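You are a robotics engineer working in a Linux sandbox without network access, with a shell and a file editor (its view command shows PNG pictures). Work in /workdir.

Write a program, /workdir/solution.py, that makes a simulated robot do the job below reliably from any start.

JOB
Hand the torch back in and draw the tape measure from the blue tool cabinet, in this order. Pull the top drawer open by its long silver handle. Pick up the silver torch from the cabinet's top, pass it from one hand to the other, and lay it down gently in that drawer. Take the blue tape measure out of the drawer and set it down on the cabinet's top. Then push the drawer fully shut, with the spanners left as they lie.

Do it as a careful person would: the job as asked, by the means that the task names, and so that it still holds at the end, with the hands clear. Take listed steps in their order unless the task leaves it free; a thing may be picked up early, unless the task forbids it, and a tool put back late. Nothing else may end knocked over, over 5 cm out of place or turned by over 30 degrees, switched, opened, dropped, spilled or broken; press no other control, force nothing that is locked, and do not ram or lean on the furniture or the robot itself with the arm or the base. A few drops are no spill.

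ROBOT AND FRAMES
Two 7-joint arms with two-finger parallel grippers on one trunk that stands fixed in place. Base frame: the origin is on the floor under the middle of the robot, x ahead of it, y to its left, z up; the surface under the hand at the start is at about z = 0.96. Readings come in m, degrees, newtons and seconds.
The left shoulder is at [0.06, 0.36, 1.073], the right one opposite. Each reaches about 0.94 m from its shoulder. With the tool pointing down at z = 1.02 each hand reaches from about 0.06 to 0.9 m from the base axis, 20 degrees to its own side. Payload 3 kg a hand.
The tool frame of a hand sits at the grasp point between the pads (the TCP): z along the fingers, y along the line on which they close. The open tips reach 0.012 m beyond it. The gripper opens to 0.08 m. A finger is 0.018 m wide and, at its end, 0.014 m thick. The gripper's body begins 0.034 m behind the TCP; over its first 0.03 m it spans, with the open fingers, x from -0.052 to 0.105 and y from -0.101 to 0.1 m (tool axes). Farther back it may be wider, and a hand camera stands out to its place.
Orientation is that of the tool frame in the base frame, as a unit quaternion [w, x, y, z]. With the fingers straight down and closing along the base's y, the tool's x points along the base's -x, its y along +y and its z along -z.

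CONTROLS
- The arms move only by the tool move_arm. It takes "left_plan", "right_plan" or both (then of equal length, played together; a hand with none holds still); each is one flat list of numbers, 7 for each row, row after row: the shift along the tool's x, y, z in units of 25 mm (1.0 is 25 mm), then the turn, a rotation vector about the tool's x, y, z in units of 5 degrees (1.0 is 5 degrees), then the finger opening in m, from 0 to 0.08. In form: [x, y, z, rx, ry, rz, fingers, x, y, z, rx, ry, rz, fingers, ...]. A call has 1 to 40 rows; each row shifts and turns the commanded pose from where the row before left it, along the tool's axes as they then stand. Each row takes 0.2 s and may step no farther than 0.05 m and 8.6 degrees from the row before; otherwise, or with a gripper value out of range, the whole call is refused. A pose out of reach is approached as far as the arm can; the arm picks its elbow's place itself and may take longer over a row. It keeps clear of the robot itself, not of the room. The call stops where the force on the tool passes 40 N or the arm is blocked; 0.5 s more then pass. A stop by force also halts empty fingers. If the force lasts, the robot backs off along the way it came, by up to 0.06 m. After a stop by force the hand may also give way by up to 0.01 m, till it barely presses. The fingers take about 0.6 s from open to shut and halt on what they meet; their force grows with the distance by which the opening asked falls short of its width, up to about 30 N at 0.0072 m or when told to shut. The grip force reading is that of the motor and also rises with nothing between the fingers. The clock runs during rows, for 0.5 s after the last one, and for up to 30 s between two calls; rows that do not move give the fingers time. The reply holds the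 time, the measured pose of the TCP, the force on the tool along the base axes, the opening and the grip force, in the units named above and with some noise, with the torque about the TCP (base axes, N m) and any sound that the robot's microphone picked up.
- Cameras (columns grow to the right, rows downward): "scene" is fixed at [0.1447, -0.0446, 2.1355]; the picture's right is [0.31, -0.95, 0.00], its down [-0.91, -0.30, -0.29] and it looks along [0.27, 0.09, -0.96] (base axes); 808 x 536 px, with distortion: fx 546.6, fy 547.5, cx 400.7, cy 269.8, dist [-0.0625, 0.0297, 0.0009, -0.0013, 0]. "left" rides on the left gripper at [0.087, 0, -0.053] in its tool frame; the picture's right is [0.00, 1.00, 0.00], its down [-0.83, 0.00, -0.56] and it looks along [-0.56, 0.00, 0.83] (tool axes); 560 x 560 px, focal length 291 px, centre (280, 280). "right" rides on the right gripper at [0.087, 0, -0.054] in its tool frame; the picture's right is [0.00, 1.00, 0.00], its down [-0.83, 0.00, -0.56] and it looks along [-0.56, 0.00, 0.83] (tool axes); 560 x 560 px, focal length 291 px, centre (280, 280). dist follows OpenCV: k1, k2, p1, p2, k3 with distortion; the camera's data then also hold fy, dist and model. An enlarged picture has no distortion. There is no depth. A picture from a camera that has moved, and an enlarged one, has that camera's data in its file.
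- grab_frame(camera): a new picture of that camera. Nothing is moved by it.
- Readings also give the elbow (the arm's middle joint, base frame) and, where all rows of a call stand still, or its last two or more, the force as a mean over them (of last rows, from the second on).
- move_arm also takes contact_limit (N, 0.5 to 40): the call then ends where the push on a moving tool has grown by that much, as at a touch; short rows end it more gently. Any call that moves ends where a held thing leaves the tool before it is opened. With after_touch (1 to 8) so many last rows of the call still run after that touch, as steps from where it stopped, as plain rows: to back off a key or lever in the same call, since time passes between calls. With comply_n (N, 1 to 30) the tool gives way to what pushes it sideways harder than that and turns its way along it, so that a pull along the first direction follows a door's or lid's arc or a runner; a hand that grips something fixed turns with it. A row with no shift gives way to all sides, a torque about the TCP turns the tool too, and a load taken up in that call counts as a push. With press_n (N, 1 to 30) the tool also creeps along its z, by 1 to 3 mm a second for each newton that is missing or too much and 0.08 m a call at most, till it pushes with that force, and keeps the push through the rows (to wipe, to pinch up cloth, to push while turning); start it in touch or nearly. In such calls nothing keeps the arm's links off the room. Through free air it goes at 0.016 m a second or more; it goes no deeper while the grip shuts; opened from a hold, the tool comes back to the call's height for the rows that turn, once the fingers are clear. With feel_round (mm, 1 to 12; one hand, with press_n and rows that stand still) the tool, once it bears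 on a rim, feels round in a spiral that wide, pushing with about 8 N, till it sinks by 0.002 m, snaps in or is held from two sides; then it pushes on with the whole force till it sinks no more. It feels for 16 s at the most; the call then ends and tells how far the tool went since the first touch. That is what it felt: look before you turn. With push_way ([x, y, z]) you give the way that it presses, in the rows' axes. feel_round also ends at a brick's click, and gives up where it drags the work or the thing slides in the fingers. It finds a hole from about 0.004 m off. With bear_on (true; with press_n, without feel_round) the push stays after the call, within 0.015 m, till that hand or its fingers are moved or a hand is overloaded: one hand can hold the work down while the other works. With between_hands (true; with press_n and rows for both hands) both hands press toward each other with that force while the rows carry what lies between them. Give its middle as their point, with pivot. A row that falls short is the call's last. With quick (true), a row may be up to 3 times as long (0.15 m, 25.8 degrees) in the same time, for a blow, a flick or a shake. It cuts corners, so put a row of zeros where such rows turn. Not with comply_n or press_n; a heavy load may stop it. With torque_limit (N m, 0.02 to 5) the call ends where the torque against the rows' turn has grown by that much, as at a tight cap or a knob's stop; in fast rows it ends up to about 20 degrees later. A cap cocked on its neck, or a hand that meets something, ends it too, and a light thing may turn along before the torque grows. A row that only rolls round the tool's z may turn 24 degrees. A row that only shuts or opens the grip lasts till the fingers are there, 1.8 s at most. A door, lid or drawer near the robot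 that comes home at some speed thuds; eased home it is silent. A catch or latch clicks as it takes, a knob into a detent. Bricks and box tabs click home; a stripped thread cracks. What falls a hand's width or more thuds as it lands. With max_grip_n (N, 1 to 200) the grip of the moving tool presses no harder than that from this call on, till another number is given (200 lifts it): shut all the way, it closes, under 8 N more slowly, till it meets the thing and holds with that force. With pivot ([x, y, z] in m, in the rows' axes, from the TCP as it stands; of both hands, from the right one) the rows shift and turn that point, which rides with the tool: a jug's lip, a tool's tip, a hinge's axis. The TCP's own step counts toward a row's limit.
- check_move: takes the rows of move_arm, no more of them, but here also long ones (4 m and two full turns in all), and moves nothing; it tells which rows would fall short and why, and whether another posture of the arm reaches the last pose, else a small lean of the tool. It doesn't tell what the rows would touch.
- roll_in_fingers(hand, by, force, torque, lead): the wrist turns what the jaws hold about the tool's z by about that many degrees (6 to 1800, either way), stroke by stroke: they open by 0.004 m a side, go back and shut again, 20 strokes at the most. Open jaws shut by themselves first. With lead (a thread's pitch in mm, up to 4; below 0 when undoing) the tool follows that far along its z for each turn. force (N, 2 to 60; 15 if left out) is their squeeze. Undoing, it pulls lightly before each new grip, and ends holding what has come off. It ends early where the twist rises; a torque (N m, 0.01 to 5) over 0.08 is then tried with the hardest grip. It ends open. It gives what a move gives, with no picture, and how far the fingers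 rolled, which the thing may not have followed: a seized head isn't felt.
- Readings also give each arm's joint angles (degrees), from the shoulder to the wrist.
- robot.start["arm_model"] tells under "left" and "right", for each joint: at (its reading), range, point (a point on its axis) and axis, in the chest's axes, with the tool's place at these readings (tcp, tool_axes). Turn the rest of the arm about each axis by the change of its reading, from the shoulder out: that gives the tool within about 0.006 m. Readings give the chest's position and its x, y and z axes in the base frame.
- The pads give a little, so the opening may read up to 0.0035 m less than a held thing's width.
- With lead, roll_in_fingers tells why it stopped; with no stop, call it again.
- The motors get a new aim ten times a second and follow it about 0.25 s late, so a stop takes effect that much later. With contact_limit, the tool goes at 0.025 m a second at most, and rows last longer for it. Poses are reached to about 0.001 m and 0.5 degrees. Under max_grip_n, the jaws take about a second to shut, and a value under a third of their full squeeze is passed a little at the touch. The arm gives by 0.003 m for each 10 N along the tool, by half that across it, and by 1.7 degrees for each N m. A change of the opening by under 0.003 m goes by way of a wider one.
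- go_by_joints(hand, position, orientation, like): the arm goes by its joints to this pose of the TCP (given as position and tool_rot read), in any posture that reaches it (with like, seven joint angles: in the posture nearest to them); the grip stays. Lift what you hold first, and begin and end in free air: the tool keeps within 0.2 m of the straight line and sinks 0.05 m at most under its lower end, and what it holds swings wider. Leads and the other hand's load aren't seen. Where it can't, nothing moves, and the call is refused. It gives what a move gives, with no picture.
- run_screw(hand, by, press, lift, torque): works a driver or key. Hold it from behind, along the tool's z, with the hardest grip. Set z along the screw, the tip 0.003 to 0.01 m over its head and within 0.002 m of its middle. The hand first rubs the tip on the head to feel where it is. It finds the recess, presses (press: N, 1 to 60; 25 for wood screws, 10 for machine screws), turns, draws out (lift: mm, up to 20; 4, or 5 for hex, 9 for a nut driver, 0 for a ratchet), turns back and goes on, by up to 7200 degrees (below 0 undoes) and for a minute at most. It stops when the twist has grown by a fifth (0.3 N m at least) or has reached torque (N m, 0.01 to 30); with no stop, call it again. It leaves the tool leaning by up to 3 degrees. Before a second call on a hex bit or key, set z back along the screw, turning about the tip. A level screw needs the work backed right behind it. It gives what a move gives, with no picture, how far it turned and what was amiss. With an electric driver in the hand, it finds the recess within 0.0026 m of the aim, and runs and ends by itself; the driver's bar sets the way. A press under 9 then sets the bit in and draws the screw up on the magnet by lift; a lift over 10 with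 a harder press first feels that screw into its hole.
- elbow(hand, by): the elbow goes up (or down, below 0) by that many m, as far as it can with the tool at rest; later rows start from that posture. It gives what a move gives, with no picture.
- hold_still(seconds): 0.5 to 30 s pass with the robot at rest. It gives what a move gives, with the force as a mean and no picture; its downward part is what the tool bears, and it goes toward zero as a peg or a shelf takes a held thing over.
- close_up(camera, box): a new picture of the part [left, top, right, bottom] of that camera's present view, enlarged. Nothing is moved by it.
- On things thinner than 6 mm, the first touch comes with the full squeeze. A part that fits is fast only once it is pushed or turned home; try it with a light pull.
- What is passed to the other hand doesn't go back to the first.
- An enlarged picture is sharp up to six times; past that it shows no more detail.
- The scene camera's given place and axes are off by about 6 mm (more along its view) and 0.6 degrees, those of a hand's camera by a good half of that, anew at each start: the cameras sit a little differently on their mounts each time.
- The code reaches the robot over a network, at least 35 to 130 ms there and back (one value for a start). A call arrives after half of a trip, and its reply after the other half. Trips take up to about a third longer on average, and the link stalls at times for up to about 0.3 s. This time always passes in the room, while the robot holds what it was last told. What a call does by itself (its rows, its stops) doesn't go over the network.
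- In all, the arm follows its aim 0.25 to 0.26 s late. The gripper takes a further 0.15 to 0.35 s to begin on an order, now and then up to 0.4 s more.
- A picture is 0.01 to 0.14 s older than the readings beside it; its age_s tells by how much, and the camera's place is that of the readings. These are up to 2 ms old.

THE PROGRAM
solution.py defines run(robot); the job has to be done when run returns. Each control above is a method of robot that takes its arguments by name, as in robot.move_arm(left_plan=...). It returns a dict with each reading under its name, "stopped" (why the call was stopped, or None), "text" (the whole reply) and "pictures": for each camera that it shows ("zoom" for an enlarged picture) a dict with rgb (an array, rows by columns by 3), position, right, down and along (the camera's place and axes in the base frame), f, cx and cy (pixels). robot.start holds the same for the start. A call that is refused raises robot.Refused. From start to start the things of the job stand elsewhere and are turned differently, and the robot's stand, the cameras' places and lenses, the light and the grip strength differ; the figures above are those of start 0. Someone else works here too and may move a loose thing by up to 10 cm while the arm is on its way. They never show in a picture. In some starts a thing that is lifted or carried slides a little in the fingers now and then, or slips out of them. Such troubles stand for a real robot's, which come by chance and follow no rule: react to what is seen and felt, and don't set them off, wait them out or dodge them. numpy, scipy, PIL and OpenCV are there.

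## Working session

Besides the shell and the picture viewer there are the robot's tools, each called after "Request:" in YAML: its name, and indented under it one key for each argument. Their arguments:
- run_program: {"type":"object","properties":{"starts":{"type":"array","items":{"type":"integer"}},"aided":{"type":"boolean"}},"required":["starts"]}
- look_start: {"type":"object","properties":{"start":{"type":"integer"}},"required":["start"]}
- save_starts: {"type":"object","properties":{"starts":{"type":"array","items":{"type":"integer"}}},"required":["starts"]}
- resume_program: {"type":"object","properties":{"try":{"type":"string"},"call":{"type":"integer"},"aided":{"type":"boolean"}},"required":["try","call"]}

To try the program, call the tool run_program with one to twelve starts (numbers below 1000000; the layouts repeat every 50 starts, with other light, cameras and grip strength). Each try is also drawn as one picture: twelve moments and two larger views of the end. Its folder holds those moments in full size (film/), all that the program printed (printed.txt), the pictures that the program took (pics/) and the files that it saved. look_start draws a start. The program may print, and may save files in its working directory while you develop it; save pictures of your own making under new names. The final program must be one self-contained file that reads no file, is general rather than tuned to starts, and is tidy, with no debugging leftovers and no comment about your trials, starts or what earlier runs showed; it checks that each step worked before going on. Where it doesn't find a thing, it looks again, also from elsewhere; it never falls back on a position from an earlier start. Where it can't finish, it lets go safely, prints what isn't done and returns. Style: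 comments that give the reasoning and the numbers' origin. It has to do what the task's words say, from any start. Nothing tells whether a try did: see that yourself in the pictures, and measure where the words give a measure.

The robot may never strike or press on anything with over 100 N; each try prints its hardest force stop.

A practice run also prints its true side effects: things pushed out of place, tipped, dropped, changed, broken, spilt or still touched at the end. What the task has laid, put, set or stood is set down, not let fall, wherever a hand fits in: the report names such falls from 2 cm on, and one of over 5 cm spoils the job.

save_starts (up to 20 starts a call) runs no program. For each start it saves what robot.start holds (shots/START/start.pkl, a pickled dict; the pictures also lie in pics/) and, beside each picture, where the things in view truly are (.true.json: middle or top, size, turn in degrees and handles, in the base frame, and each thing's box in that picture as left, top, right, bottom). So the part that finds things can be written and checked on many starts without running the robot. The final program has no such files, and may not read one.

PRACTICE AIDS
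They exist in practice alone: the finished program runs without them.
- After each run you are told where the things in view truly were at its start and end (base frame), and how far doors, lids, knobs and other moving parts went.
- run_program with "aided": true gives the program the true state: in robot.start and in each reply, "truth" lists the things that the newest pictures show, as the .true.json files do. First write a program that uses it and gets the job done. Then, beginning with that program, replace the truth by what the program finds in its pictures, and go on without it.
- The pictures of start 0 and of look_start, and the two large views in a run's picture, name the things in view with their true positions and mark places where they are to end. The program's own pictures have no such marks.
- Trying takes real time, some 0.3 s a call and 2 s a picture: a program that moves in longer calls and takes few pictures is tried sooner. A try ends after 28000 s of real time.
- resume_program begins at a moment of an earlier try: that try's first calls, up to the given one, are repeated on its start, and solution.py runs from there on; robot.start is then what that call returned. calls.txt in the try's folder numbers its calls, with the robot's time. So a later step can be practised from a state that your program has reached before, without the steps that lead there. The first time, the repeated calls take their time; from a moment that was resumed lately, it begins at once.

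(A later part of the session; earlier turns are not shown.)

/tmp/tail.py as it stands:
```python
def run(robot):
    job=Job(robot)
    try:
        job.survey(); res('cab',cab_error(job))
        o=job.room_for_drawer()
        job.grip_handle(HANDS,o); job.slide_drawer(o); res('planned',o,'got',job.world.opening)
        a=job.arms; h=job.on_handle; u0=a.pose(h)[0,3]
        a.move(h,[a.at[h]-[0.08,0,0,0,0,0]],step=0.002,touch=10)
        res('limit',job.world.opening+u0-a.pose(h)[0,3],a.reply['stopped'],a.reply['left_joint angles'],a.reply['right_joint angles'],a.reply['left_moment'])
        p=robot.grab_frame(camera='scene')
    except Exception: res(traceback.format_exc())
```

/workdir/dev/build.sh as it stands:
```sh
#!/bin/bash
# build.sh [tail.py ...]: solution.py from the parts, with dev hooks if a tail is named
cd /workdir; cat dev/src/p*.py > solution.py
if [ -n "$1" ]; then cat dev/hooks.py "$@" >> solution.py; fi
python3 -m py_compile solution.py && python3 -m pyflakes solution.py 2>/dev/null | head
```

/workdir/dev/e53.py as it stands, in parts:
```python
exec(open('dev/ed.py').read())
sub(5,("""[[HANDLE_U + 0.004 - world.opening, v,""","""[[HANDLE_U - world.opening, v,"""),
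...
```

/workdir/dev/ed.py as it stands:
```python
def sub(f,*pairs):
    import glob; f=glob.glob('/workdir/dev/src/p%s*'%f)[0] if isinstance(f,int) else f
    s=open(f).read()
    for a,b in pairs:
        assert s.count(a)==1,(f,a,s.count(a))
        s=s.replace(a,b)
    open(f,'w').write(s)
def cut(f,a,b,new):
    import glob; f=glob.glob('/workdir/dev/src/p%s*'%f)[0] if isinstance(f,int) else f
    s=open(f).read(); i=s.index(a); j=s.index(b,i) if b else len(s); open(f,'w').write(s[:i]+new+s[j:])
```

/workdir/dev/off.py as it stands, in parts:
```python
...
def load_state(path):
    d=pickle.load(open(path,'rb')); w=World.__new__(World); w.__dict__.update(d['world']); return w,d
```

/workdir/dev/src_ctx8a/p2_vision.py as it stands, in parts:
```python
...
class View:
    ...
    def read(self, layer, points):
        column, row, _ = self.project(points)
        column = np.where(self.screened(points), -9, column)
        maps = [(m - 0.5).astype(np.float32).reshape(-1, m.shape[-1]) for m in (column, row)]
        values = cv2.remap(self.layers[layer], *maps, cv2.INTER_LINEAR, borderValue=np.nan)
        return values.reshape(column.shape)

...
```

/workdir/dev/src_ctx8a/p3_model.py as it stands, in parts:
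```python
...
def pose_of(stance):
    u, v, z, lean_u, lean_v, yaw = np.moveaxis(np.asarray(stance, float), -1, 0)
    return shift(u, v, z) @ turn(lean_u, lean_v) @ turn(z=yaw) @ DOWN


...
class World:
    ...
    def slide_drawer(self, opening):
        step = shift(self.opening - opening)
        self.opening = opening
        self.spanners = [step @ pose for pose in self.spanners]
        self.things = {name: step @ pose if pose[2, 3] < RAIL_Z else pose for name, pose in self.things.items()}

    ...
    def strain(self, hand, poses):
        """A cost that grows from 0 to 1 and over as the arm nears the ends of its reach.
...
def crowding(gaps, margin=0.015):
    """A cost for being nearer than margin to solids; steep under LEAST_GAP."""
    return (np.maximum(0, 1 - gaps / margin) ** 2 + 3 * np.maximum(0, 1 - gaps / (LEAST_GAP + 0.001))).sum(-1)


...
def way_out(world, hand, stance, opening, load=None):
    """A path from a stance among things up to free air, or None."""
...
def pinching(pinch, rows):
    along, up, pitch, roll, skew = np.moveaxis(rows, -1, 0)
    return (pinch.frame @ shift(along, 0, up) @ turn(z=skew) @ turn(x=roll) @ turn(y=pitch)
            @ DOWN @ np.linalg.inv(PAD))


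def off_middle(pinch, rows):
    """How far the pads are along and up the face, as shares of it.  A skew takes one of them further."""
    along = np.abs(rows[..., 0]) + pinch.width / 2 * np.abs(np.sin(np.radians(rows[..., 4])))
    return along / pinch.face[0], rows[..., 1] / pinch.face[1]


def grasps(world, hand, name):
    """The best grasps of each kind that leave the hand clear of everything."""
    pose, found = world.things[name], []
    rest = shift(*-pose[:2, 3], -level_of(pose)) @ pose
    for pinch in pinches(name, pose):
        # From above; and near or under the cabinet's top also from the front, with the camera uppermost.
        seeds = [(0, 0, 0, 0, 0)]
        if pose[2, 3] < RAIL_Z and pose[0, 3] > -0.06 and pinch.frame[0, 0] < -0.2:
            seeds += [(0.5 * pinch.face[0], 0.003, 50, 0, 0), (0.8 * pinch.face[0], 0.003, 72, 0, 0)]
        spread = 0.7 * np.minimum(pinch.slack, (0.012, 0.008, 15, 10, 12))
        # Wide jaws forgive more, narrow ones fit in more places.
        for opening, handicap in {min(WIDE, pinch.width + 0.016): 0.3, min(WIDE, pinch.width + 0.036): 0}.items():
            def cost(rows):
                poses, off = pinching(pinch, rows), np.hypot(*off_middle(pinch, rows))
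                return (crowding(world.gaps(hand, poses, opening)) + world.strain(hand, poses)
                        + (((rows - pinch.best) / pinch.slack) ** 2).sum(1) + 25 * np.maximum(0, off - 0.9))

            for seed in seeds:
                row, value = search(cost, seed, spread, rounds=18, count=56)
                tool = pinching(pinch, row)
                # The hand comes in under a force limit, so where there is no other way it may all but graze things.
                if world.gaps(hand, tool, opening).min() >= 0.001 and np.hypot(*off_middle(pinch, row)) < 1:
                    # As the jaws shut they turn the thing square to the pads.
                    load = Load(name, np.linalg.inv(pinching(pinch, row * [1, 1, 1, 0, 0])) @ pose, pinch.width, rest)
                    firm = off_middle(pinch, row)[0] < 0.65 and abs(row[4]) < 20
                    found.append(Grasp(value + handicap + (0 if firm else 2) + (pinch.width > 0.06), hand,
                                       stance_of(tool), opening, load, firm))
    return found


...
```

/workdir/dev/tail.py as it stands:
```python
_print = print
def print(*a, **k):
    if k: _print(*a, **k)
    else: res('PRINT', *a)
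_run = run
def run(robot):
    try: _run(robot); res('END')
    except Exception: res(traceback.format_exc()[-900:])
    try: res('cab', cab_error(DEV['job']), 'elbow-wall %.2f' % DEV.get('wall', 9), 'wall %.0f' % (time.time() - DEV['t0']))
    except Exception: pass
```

```bash
cd /workdir; cat > /tmp/e.py <<'E'
exec(open('dev/ed.py').read())
sub(3,("""                poses, off = pinching(pinch, rows), np.hypot(*off_middle(pinch, rows))
                return (crowding(world.gaps(hand, poses, opening)) + world.strain(hand, poses)
                        + (((rows - pinch.best) / pinch.slack) ** 2).sum(1) + 25 * np.maximum(0, off - 0.9))
""","""                poses, off = pinching(pinch, rows), np.hypot(*off_middle(pinch, rows))
                gaps = world.gaps(hand, poses, opening)
                return (crowding(gaps) + 5 * np.maximum(0, 1 - gaps.min(1) / 0.0015) + world.strain(hand, poses)
                        + (((rows - pinch.best) / pinch.slack) ** 2).sum(1) + 30 * np.maximum(0, off - 0.9))
"""),
("""                # The hand comes in under a force limit, so where there is no other way it may all but graze things.
                if world.gaps(hand, tool, opening).min() >= 0.001 and np.hypot(*off_middle(pinch, row)) < 1:
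""","""                # The hand comes in under a force limit, so where there is no other way it may all but graze things.
                # The pads reach 0.008 beyond their middle, so they still catch a face that ends just short of it.
                if world.gaps(hand, tool, opening).min() >= 0.001 and np.hypot(*off_middle(pinch, row)) < 1.1:
"""))
E
python3 /tmp/e.py; cat > /tmp/a.py <<'E'
exec(open('/workdir/dev/off.py').read())
for op in (0.281,0.283,0.2853,0.287,0.289):
  w,d=load_state('/workdir/runs/051_start24977/state_draw_tape.pkl')
  w.slide_drawer(op)
  for hand in ['right']:
    r=[]
    for rep in range(4):
      g=sorted(grasps(w,hand,'tape'),key=lambda x:x.cost)
      r+=[(round(float(x.cost),1),x.stance[[0,2,4]].round(3).tolist(),round(float(w.gaps(hand,pose_of(x.stance),x.opening).min()),4),way_out(w,hand,x.stance,x.opening) is not None) for x in g[:1]]
    print(op,hand,r)
E
OMP_NUM_THREADS=1 python3 /tmp/a.py; dev/build.sh dev/tail.py; awk 'length>120' dev/src/*.py
```

```text
0.281 right [(19.8, [0.056, 0.894, -76.6], 0.0012, True)]
0.283 right [(16.7, [0.051, 0.892, -74.094], 0.0015, True)]
0.2853 right [(14.7, [0.047, 0.889, -70.362], 0.0027, True), (14.8, [0.046, 0.889, -70.031], 0.0025, True), (15.2, [0.045, 0.887, -69.328], 0.0035, True), (14.5, [0.048, 0.889, -70.989], 0.0021, True)]
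0.287 right [(12.9, [0.047, 0.889, -70.643], 0.0024, True), (12.8, [0.048, 0.89, -71.05], 0.0021, True), (12.6, [0.049, 0.89, -71.66], 0.0016, True), (13.1, [0.046, 0.888, -69.927], 0.003, True)]
0.289 right [(11.0, [0.047, 0.889, -70.391], 0.0027, True), (10.6, [0.049, 0.89, -71.639], 0.0016, True), (10.9, [0.047, 0.889, -70.761], 0.0024, True), (10.6, [0.049, 0.89, -71.585], 0.0017, True)]
```

Request:
run_program:
  starts: [24977,60427,13327,88877,41250,72600,19158,55408,30385,67735,14824,78937]
  aided: true

```text
start 24977: the program ran to its end; ended at 335 s after 163 calls; force stops 0; side effects: none; picture: runs/052_start24977/film.png
truly, at the start (base frame, m): top tool cabinet drawer middle [0.571, 0.01, 0.872], slid to 0.0 (shut 0.0, open 0.375); torch middle [0.568, 0.257, 0.982], turned 101.0 degrees; tool cabinet top top [0.67, 0.01, 0.96], turned -90.0 degrees; oil can middle [0.631, -0.18, 1.053], turned -80.0 degrees; measuring jug middle [0.8, -0.23, 1.032], turned -60.0 degrees; second tool cabinet drawer middle [0.571, 0.01, 0.779], slid to 0.0 (shut 0.0, open 0.375)
truly, at the end (base frame, m): top tool cabinet drawer middle [0.571, 0.01, 0.872], slid to 0.0 (shut 0.0, open 0.375); torch middle [0.609, -0.08, 0.871], turned -26.0 degrees; tape measure middle [0.633, 0.01, 0.993], turned -6.0 degrees; tool cabinet top top [0.67, 0.01, 0.96], turned -90.0 degrees; polisher switch middle [0.465, -0.67, 0.933], turned to 0.0 degrees (shut 0.0, open 90.0)
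truly, parts that move: top tool cabinet drawer slides from 0 (shut) to 375 (open) mm: 0 at the start, 0 to 282.7 on the way, 0 at the end; second tool cabinet drawer slides from 0 (shut) to 375 (open) mm: 0 at the start, 0 to 0 on the way, 0 at the end; vice screw bar turns from 0 (shut) to 200 (open) degrees: 0 at the start, 0 to 0 on the way, 0 at the end; vice jaw slides from 0 (shut) to 80 (open) mm: 0 at the start, 0 to 0 on the way, 0 at the end; polisher switch turns from 0 (shut) to 90 (open) degrees: 0 at the start, 0 to 0 on the way, 0 at the end

start 60427: the program ran to its end; ended at 338 s after 166 calls; force stops 0; side effects: none; picture: runs/052_start60427/film.png
truly, at the start (base frame, m): top tool cabinet drawer middle [0.571, 0.01, 0.872], slid to 0.0 (shut 0.0, open 0.375); torch middle [0.568, 0.257, 0.982], turned 101.0 degrees; tool cabinet top top [0.67, 0.01, 0.96], turned -90.0 degrees; oil can middle [0.631, -0.18, 1.053], turned -80.0 degrees; measuring jug middle [0.8, -0.23, 1.032], turned -60.0 degrees
truly, at the end (base frame, m): top tool cabinet drawer middle [0.571, 0.01, 0.872], slid to 0.0001 (shut 0.0, open 0.375); torch middle [0.618, -0.078, 0.872], turned -6.0 degrees; tape measure middle [0.631, 0.001, 0.993], turned -6.0 degrees; tool cabinet top top [0.67, 0.01, 0.96], turned -90.0 degrees; polisher switch middle [0.465, -0.67, 0.933], turned to 0.0 degrees (shut 0.0, open 90.0)
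truly, parts that move: top tool cabinet drawer slides from 0 (shut) to 375 (open) mm: 0 at the start, 0 to 288.2 on the way, 0.1 at the end; vice screw bar turns from 0 (shut) to 200 (open) degrees: 0 at the start, 0 to 0 on the way, 0 at the end; vice jaw slides from 0 (shut) to 80 (open) mm: 0 at the start, 0 to 0 on the way, 0 at the end; polisher switch turns from 0 (shut) to 90 (open) degrees: 0 at the start, 0 to 0 on the way, 0 at the end

start 13327: the program ran to its end; ended at 339 s after 168 calls; force stops 0; side effects: none; picture: runs/052_start13327/film.png
truly, at the start (base frame, m): top tool cabinet drawer middle [0.571, 0.01, 0.872], slid to 0.0 (shut 0.0, open 0.375); torch middle [0.568, 0.257, 0.982], turned 101.0 degrees; tool cabinet top top [0.67, 0.01, 0.96], turned -90.0 degrees; oil can middle [0.631, -0.18, 1.053], turned -80.0 degrees; measuring jug middle [0.8, -0.23, 1.032], turned -60.0 degrees
truly, at the end (base frame, m): top tool cabinet drawer middle [0.571, 0.01, 0.872], slid to 0.0 (shut 0.0, open 0.375); torch middle [0.618, -0.078, 0.872], turned -11.0 degrees; tape measure middle [0.626, 0.009, 0.993], turned 0.0 degrees; tool cabinet top top [0.67, 0.01, 0.96], turned -90.0 degrees; polisher switch middle [0.465, -0.67, 0.933], turned to 0.0 degrees (shut 0.0, open 90.0)
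truly, parts that move: top tool cabinet drawer slides from 0 (shut) to 375 (open) mm: 0 at the start, 0 to 289 on the way, 0 at the end; vice screw bar turns from 0 (shut) to 200 (open) degrees: 0 at the start, 0 to 0 on the way, 0 at the end; vice jaw slides from 0 (shut) to 80 (open) mm: 0 at the start, 0 to 0 on the way, 0 at the end; polisher switch turns from 0 (shut) to 90 (open) degrees: 0 at the start, 0 to 0 on the way, 0 at the end

start 88877: the program ran to its end; ended at 333 s after 164 calls; force stops 0; side effects: none; picture: runs/052_start88877/film.png
truly, at the start (base frame, m): top tool cabinet drawer middle [0.571, 0.01, 0.872], slid to 0.0 (shut 0.0, open 0.375); torch middle [0.568, 0.257, 0.982], turned 101.0 degrees; tool cabinet top top [0.67, 0.01, 0.96], turned -90.0 degrees; oil can middle [0.631, -0.18, 1.053], turned -80.0 degrees; measuring jug middle [0.8, -0.23, 1.032], turned -60.0 degrees
truly, at the end (base frame, m): top tool cabinet drawer middle [0.571, 0.01, 0.872], slid to 0.0 (shut 0.0, open 0.375); torch middle [0.62, -0.077, 0.872], turned -10.0 degrees; tape measure middle [0.625, 0.01, 0.993], turned -3.0 degrees; tool cabinet top top [0.67, 0.01, 0.96], turned -90.0 degrees; polisher switch middle [0.465, -0.67, 0.933], turned to 0.0 degrees (shut 0.0, open 90.0)
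truly, parts that move: top tool cabinet drawer slides from 0 (shut) to 375 (open) mm: 0 at the start, 0 to 290 on the way, 0 at the end; vice screw bar turns from 0 (shut) to 200 (open) degrees: 0 at the start, 0 to 0 on the way, 0 at the end; vice jaw slides from 0 (shut) to 80 (open) mm: 0 at the start, 0 to 0 on the way, 0 at the end; polisher switch turns from 0 (shut) to 90 (open) degrees: 0 at the start, 0 to 0 on the way, 0 at the end

start 41250: the program ran to its end; ended at 347 s after 164 calls; force stops 0; side effects: none; picture: runs/052_start41250/film.png
truly, at the start (base frame, m): top tool cabinet drawer middle [0.571, 0.01, 0.872], slid to 0.0 (shut 0.0, open 0.375); torch middle [0.739, 0.178, 0.982], turned -106.0 degrees; tool cabinet top top [0.67, 0.01, 0.96], turned -90.0 degrees; oil can middle [0.57, -0.23, 1.053], turned -80.0 degrees; measuring jug middle [0.8, -0.23, 1.032], turned -60.0 degrees
truly, at the end (base frame, m): top tool cabinet drawer middle [0.571, 0.01, 0.872], slid to -0.0 (shut 0.0, open 0.375); torch middle [0.618, 0.112, 0.872], turned 11.0 degrees; tape measure middle [0.62, 0.008, 0.993], turned 79.0 degrees; tool cabinet top top [0.67, 0.01, 0.96], turned -90.0 degrees; polisher switch middle [0.465, -0.67, 0.933], turned to 0.0 degrees (shut 0.0, open 90.0)
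truly, parts that move: top tool cabinet drawer slides from 0 (shut) to 375 (open) mm: 0 at the start, 0 to 284.3 on the way, -0 at the end; polisher switch turns from 0 (shut) to 90 (open) degrees: 0 at the start, 0 to 0 on the way, 0 at the end; second tool cabinet drawer slides from 0 (shut) to 375 (open) mm: 0 at the start, 0 to 0 on the way, 0 at the end; third tool cabinet drawer slides from 0 (shut) to 375 (open) mm: 0 at the start, 0 to 0 on the way, 0 at the end; fourth tool cabinet drawer slides from 0 (shut) to 375 (open) mm: 0 at the start, 0 to 0 on the way, 0 at the end; vice screw bar turns from 0 (shut) to 200 (open) degrees: 0 at the start, 0 to 0 on the way, 0 at the end; vice jaw slides from 0 (shut) to 80 (open) mm: 0 at the start, 0 to 0 on the way, 0 at the end

start 72600: the program ran to its end; ended at 373 s after 185 calls; force stops 0; side effects: none; picture: runs/052_start72600/film.png
truly, at the start (base frame, m): top tool cabinet drawer middle [0.571, 0.01, 0.872], slid to 0.0 (shut 0.0, open 0.375); torch middle [0.739, 0.178, 0.982], turned -106.0 degrees; tool cabinet top top [0.67, 0.01, 0.96], turned -90.0 degrees; oil can middle [0.57, -0.23, 1.053], turned -80.0 degrees; measuring jug middle [0.8, -0.23, 1.032], turned -60.0 degrees
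truly, at the end (base frame, m): top tool cabinet drawer middle [0.571, 0.01, 0.872], slid to -0.0 (shut 0.0, open 0.375); torch middle [0.619, 0.109, 0.872], turned 11.0 degrees; tape measure middle [0.624, 0.007, 0.993], turned 70.0 degrees; tool cabinet top top [0.67, 0.01, 0.96], turned -90.0 degrees; polisher switch middle [0.465, -0.67, 0.933], turned to 0.0 degrees (shut 0.0, open 90.0)
truly, parts that move: top tool cabinet drawer slides from 0 (shut) to 375 (open) mm: 0 at the start, 0 to 286.9 on the way, -0 at the end; second tool cabinet drawer slides from 0 (shut) to 375 (open) mm: 0 at the start, 0 to 0 on the way, 0 at the end; third tool cabinet drawer slides from 0 (shut) to 375 (open) mm: 0 at the start, 0 to 0 on the way, 0 at the end; fourth tool cabinet drawer slides from 0 (shut) to 375 (open) mm: 0 at the start, 0 to 0 on the way, 0 at the end; vice screw bar turns from 0 (shut) to 200 (open) degrees: 0 at the start, 0 to 0 on the way, 0 at the end; vice jaw slides from 0 (shut) to 80 (open) mm: 0 at the start, 0 to 0 on the way, 0 at the end; polisher switch turns from 0 (shut) to 90 (open) degrees: 0 at the start, 0 to 0 on the way, 0 at the end

start 19158: the program ran to its end; ended at 387 s after 196 calls; force stops 0; side effects: none; picture: runs/052_start19158/film.png
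truly, at the start (base frame, m): top tool cabinet drawer middle [0.571, 0.06, 0.872], slid to -0.0 (shut 0.0, open 0.375); torch middle [0.764, 0.035, 0.982], turned -119.0 degrees; tool cabinet top top [0.67, 0.06, 0.96], turned -90.0 degrees; oil can middle [0.57, -0.178, 1.053], turned -80.0 degrees; measuring jug middle [0.8, -0.18, 1.032], turned -60.0 degrees
truly, at the end (base frame, m): top tool cabinet drawer middle [0.571, 0.06, 0.872], slid to 0.0 (shut 0.0, open 0.375); torch middle [0.616, 0.145, 0.872], turned 19.0 degrees; tape measure middle [0.618, 0.07, 0.993], turned 15.0 degrees; tool cabinet top top [0.67, 0.06, 0.96], turned -90.0 degrees; polisher switch middle [0.465, -0.62, 0.933], turned to 0.0 degrees (shut 0.0, open 90.0)
truly, parts that move: top tool cabinet drawer slides from 0 (shut) to 375 (open) mm: -0 at the start, -0 to 280.8 on the way, 0 at the end; polisher switch turns from 0 (shut) to 90 (open) degrees: 0 at the start, 0 to 0 on the way, 0 at the end

start 55408: the program ran to its end; ended at 316 s after 150 calls; force stops 0; side effects: none; picture: runs/052_start55408/film.png
truly, at the start (base frame, m): top tool cabinet drawer middle [0.571, 0.06, 0.872], slid to -0.0 (shut 0.0, open 0.375); torch middle [0.764, 0.035, 0.982], turned -119.0 degrees; tool cabinet top top [0.67, 0.06, 0.96], turned -90.0 degrees; oil can middle [0.57, -0.178, 1.053], turned -80.0 degrees; measuring jug middle [0.8, -0.18, 1.032], turned -60.0 degrees
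truly, at the end (base frame, m): top tool cabinet drawer middle [0.571, 0.06, 0.872], slid to 0.0 (shut 0.0, open 0.375); torch middle [0.613, 0.147, 0.872], turned 21.0 degrees; tape measure middle [0.623, 0.058, 0.993], turned 61.0 degrees; tool cabinet top top [0.67, 0.06, 0.96], turned -90.0 degrees; polisher switch middle [0.465, -0.62, 0.933], turned to 0.0 degrees (shut 0.0, open 90.0)
truly, parts that move: top tool cabinet drawer slides from 0 (shut) to 375 (open) mm: -0 at the start, -0 to 281.9 on the way, 0 at the end; polisher switch turns from 0 (shut) to 90 (open) degrees: 0 at the start, 0 to 0 on the way, 0 at the end

start 30385: the program ran to its end; ended at 284 s after 131 calls; force stops 0; side effects: none; picture: runs/052_start30385/film.png
truly, at the start (base frame, m): top tool cabinet drawer middle [0.621, 0.01, 0.872], slid to 0.0 (shut 0.0, open 0.375); torch middle [0.776, 0.088, 0.982], turned -31.0 degrees; tool cabinet top top [0.72, 0.01, 0.96], turned -90.0 degrees; oil can middle [0.551, -0.18, 1.053], turned -80.0 degrees; measuring jug middle [0.85, -0.23, 1.032], turned -60.0 degrees
truly, at the end (base frame, m): top tool cabinet drawer middle [0.621, 0.01, 0.872], slid to -0.0 (shut 0.0, open 0.375); torch middle [0.703, -0.089, 0.869], turned 173.0 degrees; tape measure middle [0.677, 0.014, 0.993], turned -17.0 degrees; tool cabinet top top [0.72, 0.01, 0.96], turned -90.0 degrees; polisher switch middle [0.515, -0.67, 0.933], turned to 0.0 degrees (shut 0.0, open 90.0)
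truly, parts that move: top tool cabinet drawer slides from 0 (shut) to 375 (open) mm: 0 at the start, 0 to 325.3 on the way, -0 at the end; vice screw bar turns from 0 (shut) to 200 (open) degrees: 0 at the start, 0 to 0 on the way, 0 at the end; polisher switch turns from 0 (shut) to 90 (open) degrees: 0 at the start, 0 to 0 on the way, 0 at the end

start 67735: the program ran to its end; ended at 352 s after 168 calls; force stops 0; side effects: none; picture: runs/052_start67735/film.png
truly, at the start (base frame, m): top tool cabinet drawer middle [0.621, 0.01, 0.872], slid to 0.0 (shut 0.0, open 0.375); torch middle [0.776, 0.088, 0.982], turned -31.0 degrees; tool cabinet top top [0.72, 0.01, 0.96], turned -90.0 degrees; oil can middle [0.551, -0.18, 1.053], turned -80.0 degrees; measuring jug middle [0.85, -0.23, 1.032], turned -60.0 degrees
truly, at the end (base frame, m): top tool cabinet drawer middle [0.621, 0.01, 0.872], slid to 0.0 (shut 0.0, open 0.375); torch middle [0.694, -0.083, 0.869], turned 171.0 degrees; tape measure middle [0.677, 0.012, 0.993], turned -16.0 degrees; tool cabinet top top [0.72, 0.01, 0.96], turned -90.0 degrees; polisher switch middle [0.515, -0.67, 0.933], turned to 0.0 degrees (shut 0.0, open 90.0)
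truly, parts that move: top tool cabinet drawer slides from 0 (shut) to 375 (open) mm: 0 at the start, 0 to 325.1 on the way, 0 at the end; vice screw bar turns from 0 (shut) to 200 (open) degrees: 0 at the start, 0 to 0 on the way, 0 at the end; polisher mop turns from 0 (shut) to 360 (open) degrees: 0 at the start, 0 to 0 on the way, 0 at the end; polisher switch turns from 0 (shut) to 90 (open) degrees: 0 at the start, 0 to 0 on the way, 0 at the end

start 14824: the program ran to its end; ended at 258 s after 132 calls; force stops 0; side effects: none; picture: runs/052_start14824/film.png
truly, at the start (base frame, m): top tool cabinet drawer middle [0.621, -0.04, 0.872], slid to 0.0 (shut 0.0, open 0.375); torch middle [0.689, 0.064, 0.982], turned 33.0 degrees; tool cabinet top top [0.72, -0.04, 0.96], turned -90.0 degrees; oil can middle [0.62, -0.297, 1.053], turned -80.0 degrees; measuring jug middle [0.85, -0.28, 1.032], turned -60.0 degrees
truly, at the end (base frame, m): top tool cabinet drawer middle [0.621, -0.04, 0.872], slid to 0.0 (shut 0.0, open 0.375); torch middle [0.699, -0.134, 0.871], turned 161.0 degrees; tape measure middle [0.676, -0.037, 0.993], turned 82.0 degrees; tool cabinet top top [0.72, -0.04, 0.96], turned -90.0 degrees; polisher switch middle [0.515, -0.72, 0.933], turned to 0.0 degrees (shut 0.0, open 90.0)
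truly, parts that move: top tool cabinet drawer slides from 0 (shut) to 375 (open) mm: 0 at the start, 0 to 314 on the way, 0 at the end; vice screw bar turns from 0 (shut) to 200 (open) degrees: 0 at the start, 0 to 0 on the way, 0 at the end; vice jaw slides from 0 (shut) to 80 (open) mm: 0 at the start, 0 to 0 on the way, 0 at the end; polisher switch turns from 0 (shut) to 90 (open) degrees: 0 at the start, 0 to 0 on the way, 0 at the end

start 78937: the program ran to its end; ended at 249 s after 127 calls; force stops 0; side effects: none; picture: runs/052_start78937/film.png
truly, at the start (base frame, m): top tool cabinet drawer middle [0.621, 0.06, 0.872], slid to 0.0 (shut 0.0, open 0.375); torch middle [0.656, -0.03, 0.982], turned -24.0 degrees; tool cabinet top top [0.72, 0.06, 0.96], turned -90.0 degrees; oil can middle [0.62, -0.201, 1.053], turned -80.0 degrees; measuring jug middle [0.85, -0.18, 1.032], turned -60.0 degrees
truly, at the end (base frame, m): top tool cabinet drawer middle [0.621, 0.06, 0.872], slid to -0.0 (shut 0.0, open 0.375); torch middle [0.677, -0.05, 0.868], turned -5.0 degrees; tape measure middle [0.674, 0.057, 0.993], turned -171.0 degrees; tool cabinet top top [0.72, 0.06, 0.96], turned -90.0 degrees; polisher switch middle [0.515, -0.62, 0.933], turned to 0.0 degrees (shut 0.0, open 90.0)
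truly, parts that move: top tool cabinet drawer slides from 0 (shut) to 375 (open) mm: 0 at the start, 0 to 304.3 on the way, -0 at the end; polisher switch turns from 0 (shut) to 90 (open) degrees: 0 at the start, 0 to 0 on the way, 0 at the end
```

```bash
cd /workdir; dev/sm 52 | cut -c1-170; grep -A25 "reach_for \['tape" runs/052_start24977/log.txt | grep -E "^#|inhand|now" | cut -c1-150 | head -16; grep -E "^#(9[5-9]|10[0-3]) " runs/052_start24977/log.txt | cut -c1-170
```

```text
== 052_start13327
   open 0.278 depth 0.091 lat 0.103 yaw -7 err [-0. 2.]
== 052_start14824
   open 0.314 depth -0.041 lat 0.071 yaw 82 err [3. 2.]
   #111 t209 L n6 [0.178 0.001 0.994] [-3. -45. 177.] w0.0725 F [-0.2, -0.2, -2.5] T5 STOP3: touch
== 052_start19158
   open 0.253 depth 0.028 lat -0.244 yaw 61 err [2. -0.]
   #120 t242 R n23 [-0.069 -0.222 0.893] [-25. -39. 158.] w0.0721 F [-1.2, 0.8, 4.7] T8 STOP18: touch
   #137 SLIP R [-0.065 -0.236 0.979]
== 052_start24977
   open 0.277 depth 0.093 lat 0.103 yaw -7 err [2. 3.]
   #99 t191 R n4 [-0.318 -0.125 0.916] [0. -90. 90.] w0.0237 F [-1.2, -5.1, -0.7] T10 STOP4: touch
== 052_start30385
   open 0.325 depth 0.042 lat 0.109 yaw -22 err [3. 4.]
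   #80 inhand [0.1 -2.7 11.4] yaw -3.2 tilt 90 M [0.03,
== 052_start41250
   open 0.276 depth 0.070 lat -0.082 yaw 78 err [0. 1.]
== 052_start55408
   open 0.254 depth 0.026 lat -0.246 yaw 61 err [1. 1.]
   #100 t204 R n10 [-0.314 -0.183 0.916] [-0. -90. 90.] w0.0241 F [-0.2, 0.5, 0.2] T10 STOP10: touch
== 052_start60427
   open 0.281 depth 0.089 lat 0.110 yaw -7 err [-0. -4.]
   #144 t284 R n6 [0.166 0.001 1.008] [-4. -39. 174.] w0.0321 F [0.3, 1.1, -1.2] T5 STOP3: touch
   #160 t326 R n16 [-0.033 -0.122 0.916] [0. -90. 90.] w0.0239 F [-0.2, 0.9, -0.8] T20 STOP16: touch
   cab [1.39 7.74 0.07] elbow-wall 0.35 wall 286
== 052_start67735
   open 0.325 depth 0.046 lat 0.110 yaw -22 err [-2. -0.]
   #86 t180 R n35 [-0.173 -0.086 0.906] [0. 0. -7.] w0.0000 F [0.4, 0.8, 1.7] T4 STOP32: touch
   #86 inhand [-4. -6.5 28.6] yaw -5.4 tilt 108 M [0.0,
== 052_start72600
   open 0.278 depth 0.066 lat -0.081 yaw 78 err [-4. -2.]
== 052_start78937
   open 0.304 depth -0.216 lat 0.052 yaw -172 err [-0. -1.]
   #77 inhand [0.2 -2.8 6.] yaw 2.6 tilt 116 M [-0.09, 
== 052_start88877
   open 0.280 depth 0.090 lat 0.102 yaw -7 err [2. 2.]
#107 t209 R n12 [-0.061 -0.362  1.221] [  2. -22.  51.] w0.0516 F [0.3, 0.3, 0.7] q [ -2 -58   1 150   4  66 -53]    
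#108 t212 R n12 [-0.058 -0.126  1.135] [  6. -45. 122.] w0.0516 F [-0.1, -1.1, -0.3] q [ 16 -50  26 165 -10  23 -74]    
#109 t215 R n12 [-0.055  0.09   1.057] [   8.  -67. -173.] w0.0516 F [0.1, 0.0, 0.1] q [-27 -52  82 142 -40   8 -77]    
#110 t217 R elbow [-0.055  0.09   1.057] [   8.  -67. -173.] w0.0516 F [0.2, 0.2, -0.4] q [ -8  -9  71 136 -90  44 -52]    
<< now [ 0.09   0.106  0.885 -5.044] true [ 0.093  0.103  0.886 -7.313  1.   ]
#113 t222 R n22 [-0.054  0.091  0.95 ] [   8.  -67. -173.] w0.0516 F [-0.1, 0.2, 0.0] q [   5   23   64  137 -111   71  -41] T6   
<< now [ 0.09   0.106  0.885 -5.044] true [ 0.093  0.103  0.886 -7.313  1.   ]
#115 t224 R n9 [-0.039  0.089  0.908] [   9.  -67. -173.] w0.0516 F [-1.6, -0.1, -0.2] q [   8   30   59  135 -118   75  -38] T6   
<< now [ 0.09   0.106  0.885 -5.044] true [ 0.088  0.103  0.886 -7.313  1.   ]
#117 t229 R n19 [0.049 0.108 0.892] [   9.  -74. -176.] w0.0516 F [0.2, 0.6, -0.1] q [  12   40   49  124 -130   78  -37] T6   
#118 t231 R n3 [0.049 0.108 0.892] [   9.  -74. -176.] w0.0324 F [-0.3, 0.2, -0.2] q [  12   40   49  124 -131   78  -37]    
#119 t232 R n3 [0.049 0.108 0.892] [   9.  -74. -176.] w0.0324 F [0.6, 0.1, 0.4] q [  12   40   49  124 -131   78  -37]    
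#120 t238 R n25 [0.004 0.111 0.892] [  29.  -68. -160.] w0.0324 F [0.7, -0.3, 1.5] q [   8   34   50  133 -143   68  -33] T8   
     inhand [1.2 6.9 0.5] yaw -13.2 tilt 0 M [0.08, 0.0, -0.03] pics []
#121 t240 R n3 [0.004 0.111 0.891] [  29.  -68. -160.] w0.0524 F [-0.1, 0.3, -0.4] q [   8   35   50  133 -144   68  -33]    
#122 t246 R n24 [-0.042  0.111  1.058] [  26.  -54. -177.] w0.0524 F [-0.7, -0.1, -0.1] q [ -18   -7   72  133 -101   21  -34]    
#95 t186 R n1 [-0.312 -0.125  0.914] [  0. -90.  90.] w0.0600 F [-0.1, 0.3, 0.4] q [ 72  15  47 162 -64 103  88] T8   
#96 t188 R n3 [-0.312 -0.125  0.916] [  0. -90.  90.] w0.0237 F [0.3, 0.0, 9.7] q [ 72  15  47 162 -64 104  87]    
#97 t189 R n1 [-0.312 -0.125  0.916] [  0. -90.  90.] w0.0237 F [0.9, -1.0, 7.2] q [ 72  15  47 162 -64 104  87]    
#98 t190 R n1 [-0.312 -0.125  0.916] [  0. -90.  90.] w0.0237 F [-0.5, -0.3, 8.5] q [ 72  15  47 162 -64 104  87]    
#99 t191 R n4 [-0.318 -0.125  0.916] [  0. -90.  90.] w0.0237 F [-1.2, -5.1, -0.7] q [ 72  15  47 161 -63 104  88] T10 stopped in row 4 (right hand): the force on the too
#100 t193 R n3 [-0.318 -0.125  0.916] [  0. -90.  90.] w0.0597 F [-0.6, -0.4, 0.7] q [ 72  15  47 161 -63 104  88]    
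#101 t194 R n4 [-0.344 -0.122  0.917] [  0. -90.  90.] w0.0597 F [-0.5, -0.2, -0.5] q [ 75  17  49 158 -59 106  88]    
#102 t196 R n7 [-0.344 -0.124  1.016] [  0. -90.  90.] w0.0597 F [0.8, -0.3, -0.2] q [ 78 -20  53 165 -48  96  60]    
#103 t198 R n7 [-0.345 -0.124  1.261] [ -0. -90.  90.] w0.0597 F [0.2, 1.2, -0.3] q [ 90 -54  33 156 -59 103  16]    
```

```bash
cd /workdir; cat dev/src/p4_arms.py; sed -n 272,284p dev/src/p5_job.py
```

```text
# ---------------------------------------------------------------- the robot

class Stuck(Exception):
    """A step could not be done; the text says why."""


class OutOfReach(Stuck):
    """No hand can get at the thing."""


class Dropped(Stuck):
    """The thing has left the fingers."""


class Arms:
    """The robot's controls in terms of stances in the working frame."""

    def __init__(self, robot):
        self.robot, self.reply = robot, robot.start
        self.from_base = np.eye(4)
        self.opening = dict.fromkeys(HANDS, WIDE)      # as last asked for
        self.load = dict.fromkeys(HANDS)
        # Rows start from the commanded pose, which no reading gives, so it is kept here.
        self.at = {hand: stance_of(self.pose(hand)) for hand in HANDS}
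        self.mount = {hand: camera_mount(robot.start["pictures"][hand], self.pose(hand), self.width(hand))
                      for hand in HANDS}

    def reframe(self, spot):
        """Work from now on in the frame that lies at this spot of the present one."""
        step = np.linalg.inv(flat_pose(spot, 0))
        self.from_base = step @ self.from_base
        self.at = {hand: stance_of(step @ pose_of(at), at[5]) for hand, at in self.at.items()}

    def shoulders(self):
        start = self.robot.start
        chest = shift(*start["chest position"])
        return {hand: placed(self.from_base @ chest, start["arm_model"][hand]["point"])[0] for hand in HANDS}

    def pose(self, hand):
        w, x, y, z = self.reply[hand + "_tool_rot"]
        pose = shift(*self.reply[hand + "_position"])
        pose[:3, :3] = Rotation.from_quat([x, y, z, w]).as_matrix()
        return self.from_base @ pose

    def width(self, hand):
        return self.reply[hand + "_gripper_width"]

    def wound_up(self, hand):
        """An upper arm that has passed the vertical leaves two joints half a turn off, near their stops."""
        return abs(self.reply[hand + "_joint angles"][2]) > 90

    def outfit(self, hand):
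        """How far apart the fingers are, and what they hold."""
        load = self.load[hand]
        return load.width if load else self.opening[hand], load

    def plan(self, hand, stances):
        poses = pose_of(stances)
        steps = np.linalg.inv(poses[:-1]) @ poses[1:]
        rows = np.column_stack([steps[:, :3, 3] / 0.025, turn_of(steps) / 5, np.full(len(steps), self.opening[hand])])
        return {hand + "_plan": rows.ravel().tolist()}

    def can_follow(self, hand, path):
        for size in (1, 1.5, 2.5, 4):
            stances = dense([self.at[hand], *path], 0.06 * size, 15 * size)
            if len(stances) <= 41:
                break
        try:
            return "every row is in reach" in self.robot.check_move(**self.plan(hand, stances))["text"]
        except self.robot.Refused:
            return False

    def move(self, hand, path, step=0.035, touch=None):
        """Follow the path, step metres in each row of 0.2 s.  False if the hand didn't get to its end.

        With touch (N) the hand creeps, and stops where it meets that force.
        """
        stances = dense([self.at[hand], *path], step, min(8, 400 * step))
        limit = {"contact_limit": touch} if touch else {}
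        for first in range(0, len(stances) - 1, 40):
            part = stances[first:first + 41]
            self.reply = self.robot.move_arm(**self.plan(hand, part), **limit)
            arrived = not self.reply["stopped"] and "out of reach" not in self.reply["text"]
            self.at[hand] = part[-1] if arrived else self.stance_near(hand, part)
            self.check_loads()
            if not arrived:
                return False
        return True

    def move_folded(self, hand, goal, step):
        """A tightly folded arm may be taken for blocked; it then goes on under a force limit."""
        return self.move(hand, [goal], step) or self.move(hand, [goal], 0.004, touch=20)

    def swing(self, hand, stance, posture):
        """Go by the joints to this stance, in the posture nearest to the given one."""
        pose = np.linalg.inv(self.from_base) @ pose_of(stance)
        x, y, z, w = Rotation.from_matrix(pose[:3, :3]).as_quat().tolist()
        try:
            self.reply = self.robot.go_by_joints(hand=hand, position=pose[:3, 3].tolist(),
                                                 orientation=[w, x, y, z], like=posture)
        except self.robot.Refused:
            return False
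        self.at[hand] = self.stance_near(hand, stance[None]) if self.reply["stopped"] else stance
        return not self.reply["stopped"]

    def raise_elbow(self, hand, height):
        """Left to itself the elbow drifts down and out, towards the walls and the joints' stops."""
        lack = height - self.reply[hand + "_elbow"][2]
        if lack > 0.04:
            self.reply = self.robot.elbow(hand=hand, by=float(lack))
            self.check_loads()

    def stance_near(self, hand, stances):
        """The measured stance, with its yaw counted like that of the nearest of these."""
        pose = self.pose(hand)
        errors = np.linalg.inv(pose) @ pose_of(stances)
        distance = np.linalg.norm(errors[:, :3, 3], axis=1) + 0.002 * np.linalg.norm(turn_of(errors), axis=1)
        return stance_of(pose, stances[np.argmin(distance), 5])

    def check_loads(self):
        for hand, load in self.load.items():
            # Both things are at least 0.028 thick, so jaws this near shut hold neither.
            if load and self.width(hand) < 0.015:
                self.load[hand] = None
                raise Dropped(f"the {load.name} slipped out of the {hand} hand")

    def set_fingers(self, hand, opening):
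        """Open or shut the fingers and return the width that they come to."""
        self.opening[hand] = float(opening)
        self.reply = self.robot.move_arm(**self.plan(hand, [self.at[hand]] * 4))
        if self.reply["stopped"]:
            self.at[hand] = self.stance_near(hand, self.at[hand][None])
        return self.width(hand)

    def view(self, hand, near=None, size=0.12):
        """A picture from the hand; with near, an enlarged one of what lies within size of that point."""
        if near is None:
            picture = self.robot.grab_frame(camera=hand)["pictures"][hand]
        else:
            x, y, depth = (placed(np.linalg.inv(self.pose(hand)), [near])[0] - CAMERA_AT) @ CAMERA_AXES
            lens = self.robot.start["pictures"][hand]
            side, depth = len(lens["rgb"]), max(depth, 0.03)
            half = min(lens["f"] * size / depth, side / 2)
            middle = np.clip(side / 2 + lens["f"] * np.array([x, y]) / depth, half, side - half)
            box = [int(edge) for edge in (*middle - half, *middle + half)]
            picture = self.robot.close_up(camera=hand, box=box)["pictures"]["zoom"]
        view = View(picture, self.from_base, self.mount[hand])
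        for each in HANDS:
            balls = hand_balls(each, self.width(each))
            if each == hand:
                # Of its own hand a camera sees the fingers and the front of the body.
                balls = balls[(balls[:, 0] < 0.02) & (balls[:, 2] > -0.05)]
            view.blank(np.column_stack([placed(self.pose(each), balls[:, :3]), balls[:, 3]]))
        return view


            goal = start + (was - out) * INWARD
            if touch:
                arms.move(hand, [goal], step, touch)
            elif not arms.move_folded(hand, goal, step):
                # An arm that has jammed needs some of its way back before it can come off the handle.
                arms.move(hand, [arms.at[hand] + np.clip(start[0] - arms.at[hand][0], -0.08, 0.08) * INWARD], 0.008)
                break
        world.slide_drawer(shut - arms.pose(hand)[0, 3])
        # The hand's travel is the drawer's only if the handle is still between the pads.
        if arms.width(hand) < HANDLE_THICK / 2:
            raise Stuck("the drawer's handle slipped out of the fingers")

    def release_handle(self):
```

```bash
cd /workdir; grep -B14 -A14 -E "^#86 " runs/052_start67735/log.txt | cut -c1-200; cat runs/052_start67735/printed.txt | tail -5; cat runs/052_start67735/res.txt
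```

```text
#74 t153 R n3 [0.225 0.041 1.037] [  39.    4. -177.] w0.0420 F [0.5, -0.2, 0.6] q [   4   40   30   78   22   54 -168]    
#75 t155 L n3 [0.139 0.045 1.038] [-47.   1.   1.] w0.0794 F [-0.3, -0.6, 0.7] q [  1  14  20 113  55  50 -14]    
#76 t157 L n7 [0.139 0.112 1.1  ] [-47.   0.   1.] w0.0794 F [-0.3, 1.1, -0.4] q [ -4   7  17 113  52  61 -13]    
#78 t160 L n12 [-0.021  0.395  1.222] [-18.   0.  11.] w0.0794 F [1.0, 0.3, 0.7] q [-18 -25   2 122  18  88  -6]    
#79 t162 L n8 [-0.121  0.578  1.301] [-0. -0. 16.] w0.0794 F [0.9, 0.4, -0.2] q [-26 -29  -7 114  -4  96 -16]    
>> set_down ['right'] wall 199
#81 t166 R n12 [0.146 0.015 1.228] [ 31.   4. 145.] w0.0420 F [-0.5, 0.3, -2.3] q [   5   19   27   79   21   72 -120]    
     inhand [-2.  -3.7  1.6] yaw -3.4 tilt 65 M [-0.06, -0.04, -0.01] pics []
#82 t169 R n12 [-0.013 -0.035  1.227] [15.  2. 69.] w0.0415 F [0.4, 0.5, -2.2] q [  6 -11  25 109  19  75 -42]    
     inhand [-1.1 -3.8  5.6] yaw -2.7 tilt 98 M [-0.09, 0.03, 0.04] pics []
#83 t172 R n12 [-0.172 -0.086  1.227] [ 0.  1. -7.] w0.0415 F [1.2, 0.4, -2.0] q [  0 -40  33 125  21  90  33]    
     inhand [-1.2 -3.1  5.2] yaw -3.5 tilt 90 M [0.01, 0.14, -0.02] pics []
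#84 t173 R n5 [-0.173 -0.087  1.06 ] [ 0.  0. -7.] w0.0415 F [1.4, -1.0, -2.2] q [  2 -39  42 148  28  66  31]    
     inhand [-0.6 -3.7  5.3] yaw -3.4 tilt 90 M [0.02, 0.08, 0.0] pics []
#86 t180 R n35 [-0.173 -0.086  0.906] [ 0.  0. -7.] w0.0000 F [0.4, 0.8, 1.7] q [ -6 -18  59 158  28  35  34] T4 stopped in row 32 (right hand): the force on the tool changed by as much as was asked; 
     inhand [-4.  -6.5 28.6] yaw -5.4 tilt 108 M [0.0, 0.01, -0.02] pics []
>> after_drop [] wall 211
RES PRINT Looking again: the torch slipped out of the right hand.
>> leave ['right'] wall 211
#87 t184 R n16 [-0.174 -0.086  1.058] [ 0.  0. -7.] w0.0204 F [0.5, -0.8, -0.9] q [  2 -39  42 148  28  66  32]    
>> look_for ['torch', 'right'] wall 212
#89 t188 R n12 [0.066 0.011 1.311] [ 8. -3.  7.] w0.0803 F [-0.4, 0.4, -0.1] q [-1 16 48 69 -8 92 37]    
#90 t189 R n2 [0.088 0.02  1.333] [ 8. -3.  8.] w0.0803 F [0.3, -0.5, -0.2] q [  6  25  46  54 -15  99  37]    
  view v10 right  ['look_for', 'views_of_top', 'view_from']
#93 t191 R n8 [ 0.089 -0.135  1.333] [ 6. -3.  5.] w0.0803 F [0.7, -0.8, 0.8] q [-16   3  41  78   2  94  20]    
  view v11 right  ['look_for', 'views_of_top', 'view_from']
   find_torch [  0.109  -0.324   0.979 -68.793] q0.55 true [ -0.112  -0.099   0.869 168.875 108.   ] 3.5s
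#96 t197 R n12 [-0.146  0.08   1.226] [-3.  0. -3.] w0.0803 F [1.3, 0.0, 1.2] q [ -9  -9  63 100   6  87  55]    
#97 t198 R n4 [-0.21   0.139  1.195] [-5.  1. -5.] w0.0803 F [0.4, 0.3, -0.6] q [-6  6 77 97 -7 86 76]    
open 0.325 tape true depth 0.046 lat 0.110 yaw -22 err [-2. -0.] spanners 3
PRINT Looking again: the torch slipped out of the right hand.
END
cab [ 1.98 -0.43 -0.13] elbow-wall 0.34 wall 307
```

```bash
cd /workdir; cp -r dev/src dev/src_ctx9a; cat dev/build.sh; dev/build.sh; wc -l solution.py; grep -nE "truth|pickle|open\(|hooks|TODO|start [0-9]|trial|layout|debug" solution.py | head; python3 -m pyflakes solution.py 2>&1 | head; sed -n 60,131p dev/src/p1_geometry.py
```

```text
#!/bin/bash
# build.sh [tail.py ...]: solution.py from the parts, with dev hooks if a tail is named
cd /workdir; cat dev/src/p*.py > solution.py
if [ -n "$1" ]; then cat dev/hooks.py "$@" >> solution.py; fi
python3 -m py_compile solution.py && python3 -m pyflakes solution.py 2>/dev/null | head
1872 solution.py
python3.13: No module named pyflakes
    return pose


def turn(x=0.0, y=0.0, z=0.0):
    """The turn by the rotation vector (x, y, z)."""
    vector = triples(x, y, z)
    pose = np.tile(np.eye(4), vector.shape[:-1] + (1, 1))
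    matrix = Rotation.from_rotvec(vector.reshape(-1, 3), degrees=True).as_matrix()
    pose[..., :3, :3] = matrix.reshape(vector.shape[:-1] + (3, 3))
    return pose


def turn_of(pose):
    return Rotation.from_matrix(pose[..., :3, :3]).as_rotvec(degrees=True)


def placed(pose, points):
    """Points given in a frame of this pose, in the frame round it."""
    return np.asarray(points) @ np.swapaxes(pose[..., :3, :3], -1, -2) + pose[..., None, :3, 3]


def flat_pose(spot, z):
    """The pose at height z for spot = (u, v, heading)."""
    spot = np.asarray(spot, float)
    return shift(spot[..., 0], spot[..., 1], z) @ turn(z=spot[..., 2])


def heading(vector):
    return np.degrees(np.arctan2(vector[..., 1], vector[..., 0]))


def wrapped(angle):
    return (angle + 180) % 360 - 180


def lattice(*axes):
    return np.stack(np.meshgrid(*axes, indexing="ij"), -1).reshape(-1, len(axes))


def search(cost, centre, spread, rounds=12, count=80):
    """Minimise cost (rows of parameters -> numbers) by the cross-entropy method.

    It needs no gradients, and neither picture scores nor clearances have useful ones.
    """
    best = centre = np.array(centre, float)
    spread = np.array(spread, float)
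    for _ in range(rounds):
        rows = centre + spread * RANDOM.standard_normal((count, len(centre)))
        rows[0], rows[1] = best, centre
        costs = cost(rows)
        elite = rows[np.argsort(costs)[:count // 8]]
        best, centre = elite[0], elite.mean(0)
        spread = 0.3 * spread + 0.7 * elite.std(0)
    return best, costs.min()


def best_fits(score, grid, spread, tries=6):
    """(parameters, score) of the best places of a grid, each polished; the best first.

    spread is about the grid's step.  Neighbours of a place already taken are passed
    over, so that the tries go to different peaks.
    """
    scores = np.concatenate([score(grid[i:i + 4000]) for i in range(0, len(grid), 4000)])
    fits = []
    for _ in range(tries):
        seed = grid[np.argmax(scores)]
        scores[np.all(np.abs(grid - seed) <= 2.5 * np.array(spread), axis=1)] = -np.inf
        row, cost = search(lambda rows: -score(rows), seed, spread)
        fits.append((row, -cost))
    return sorted(fits, key=lambda fit: -fit[1])
```

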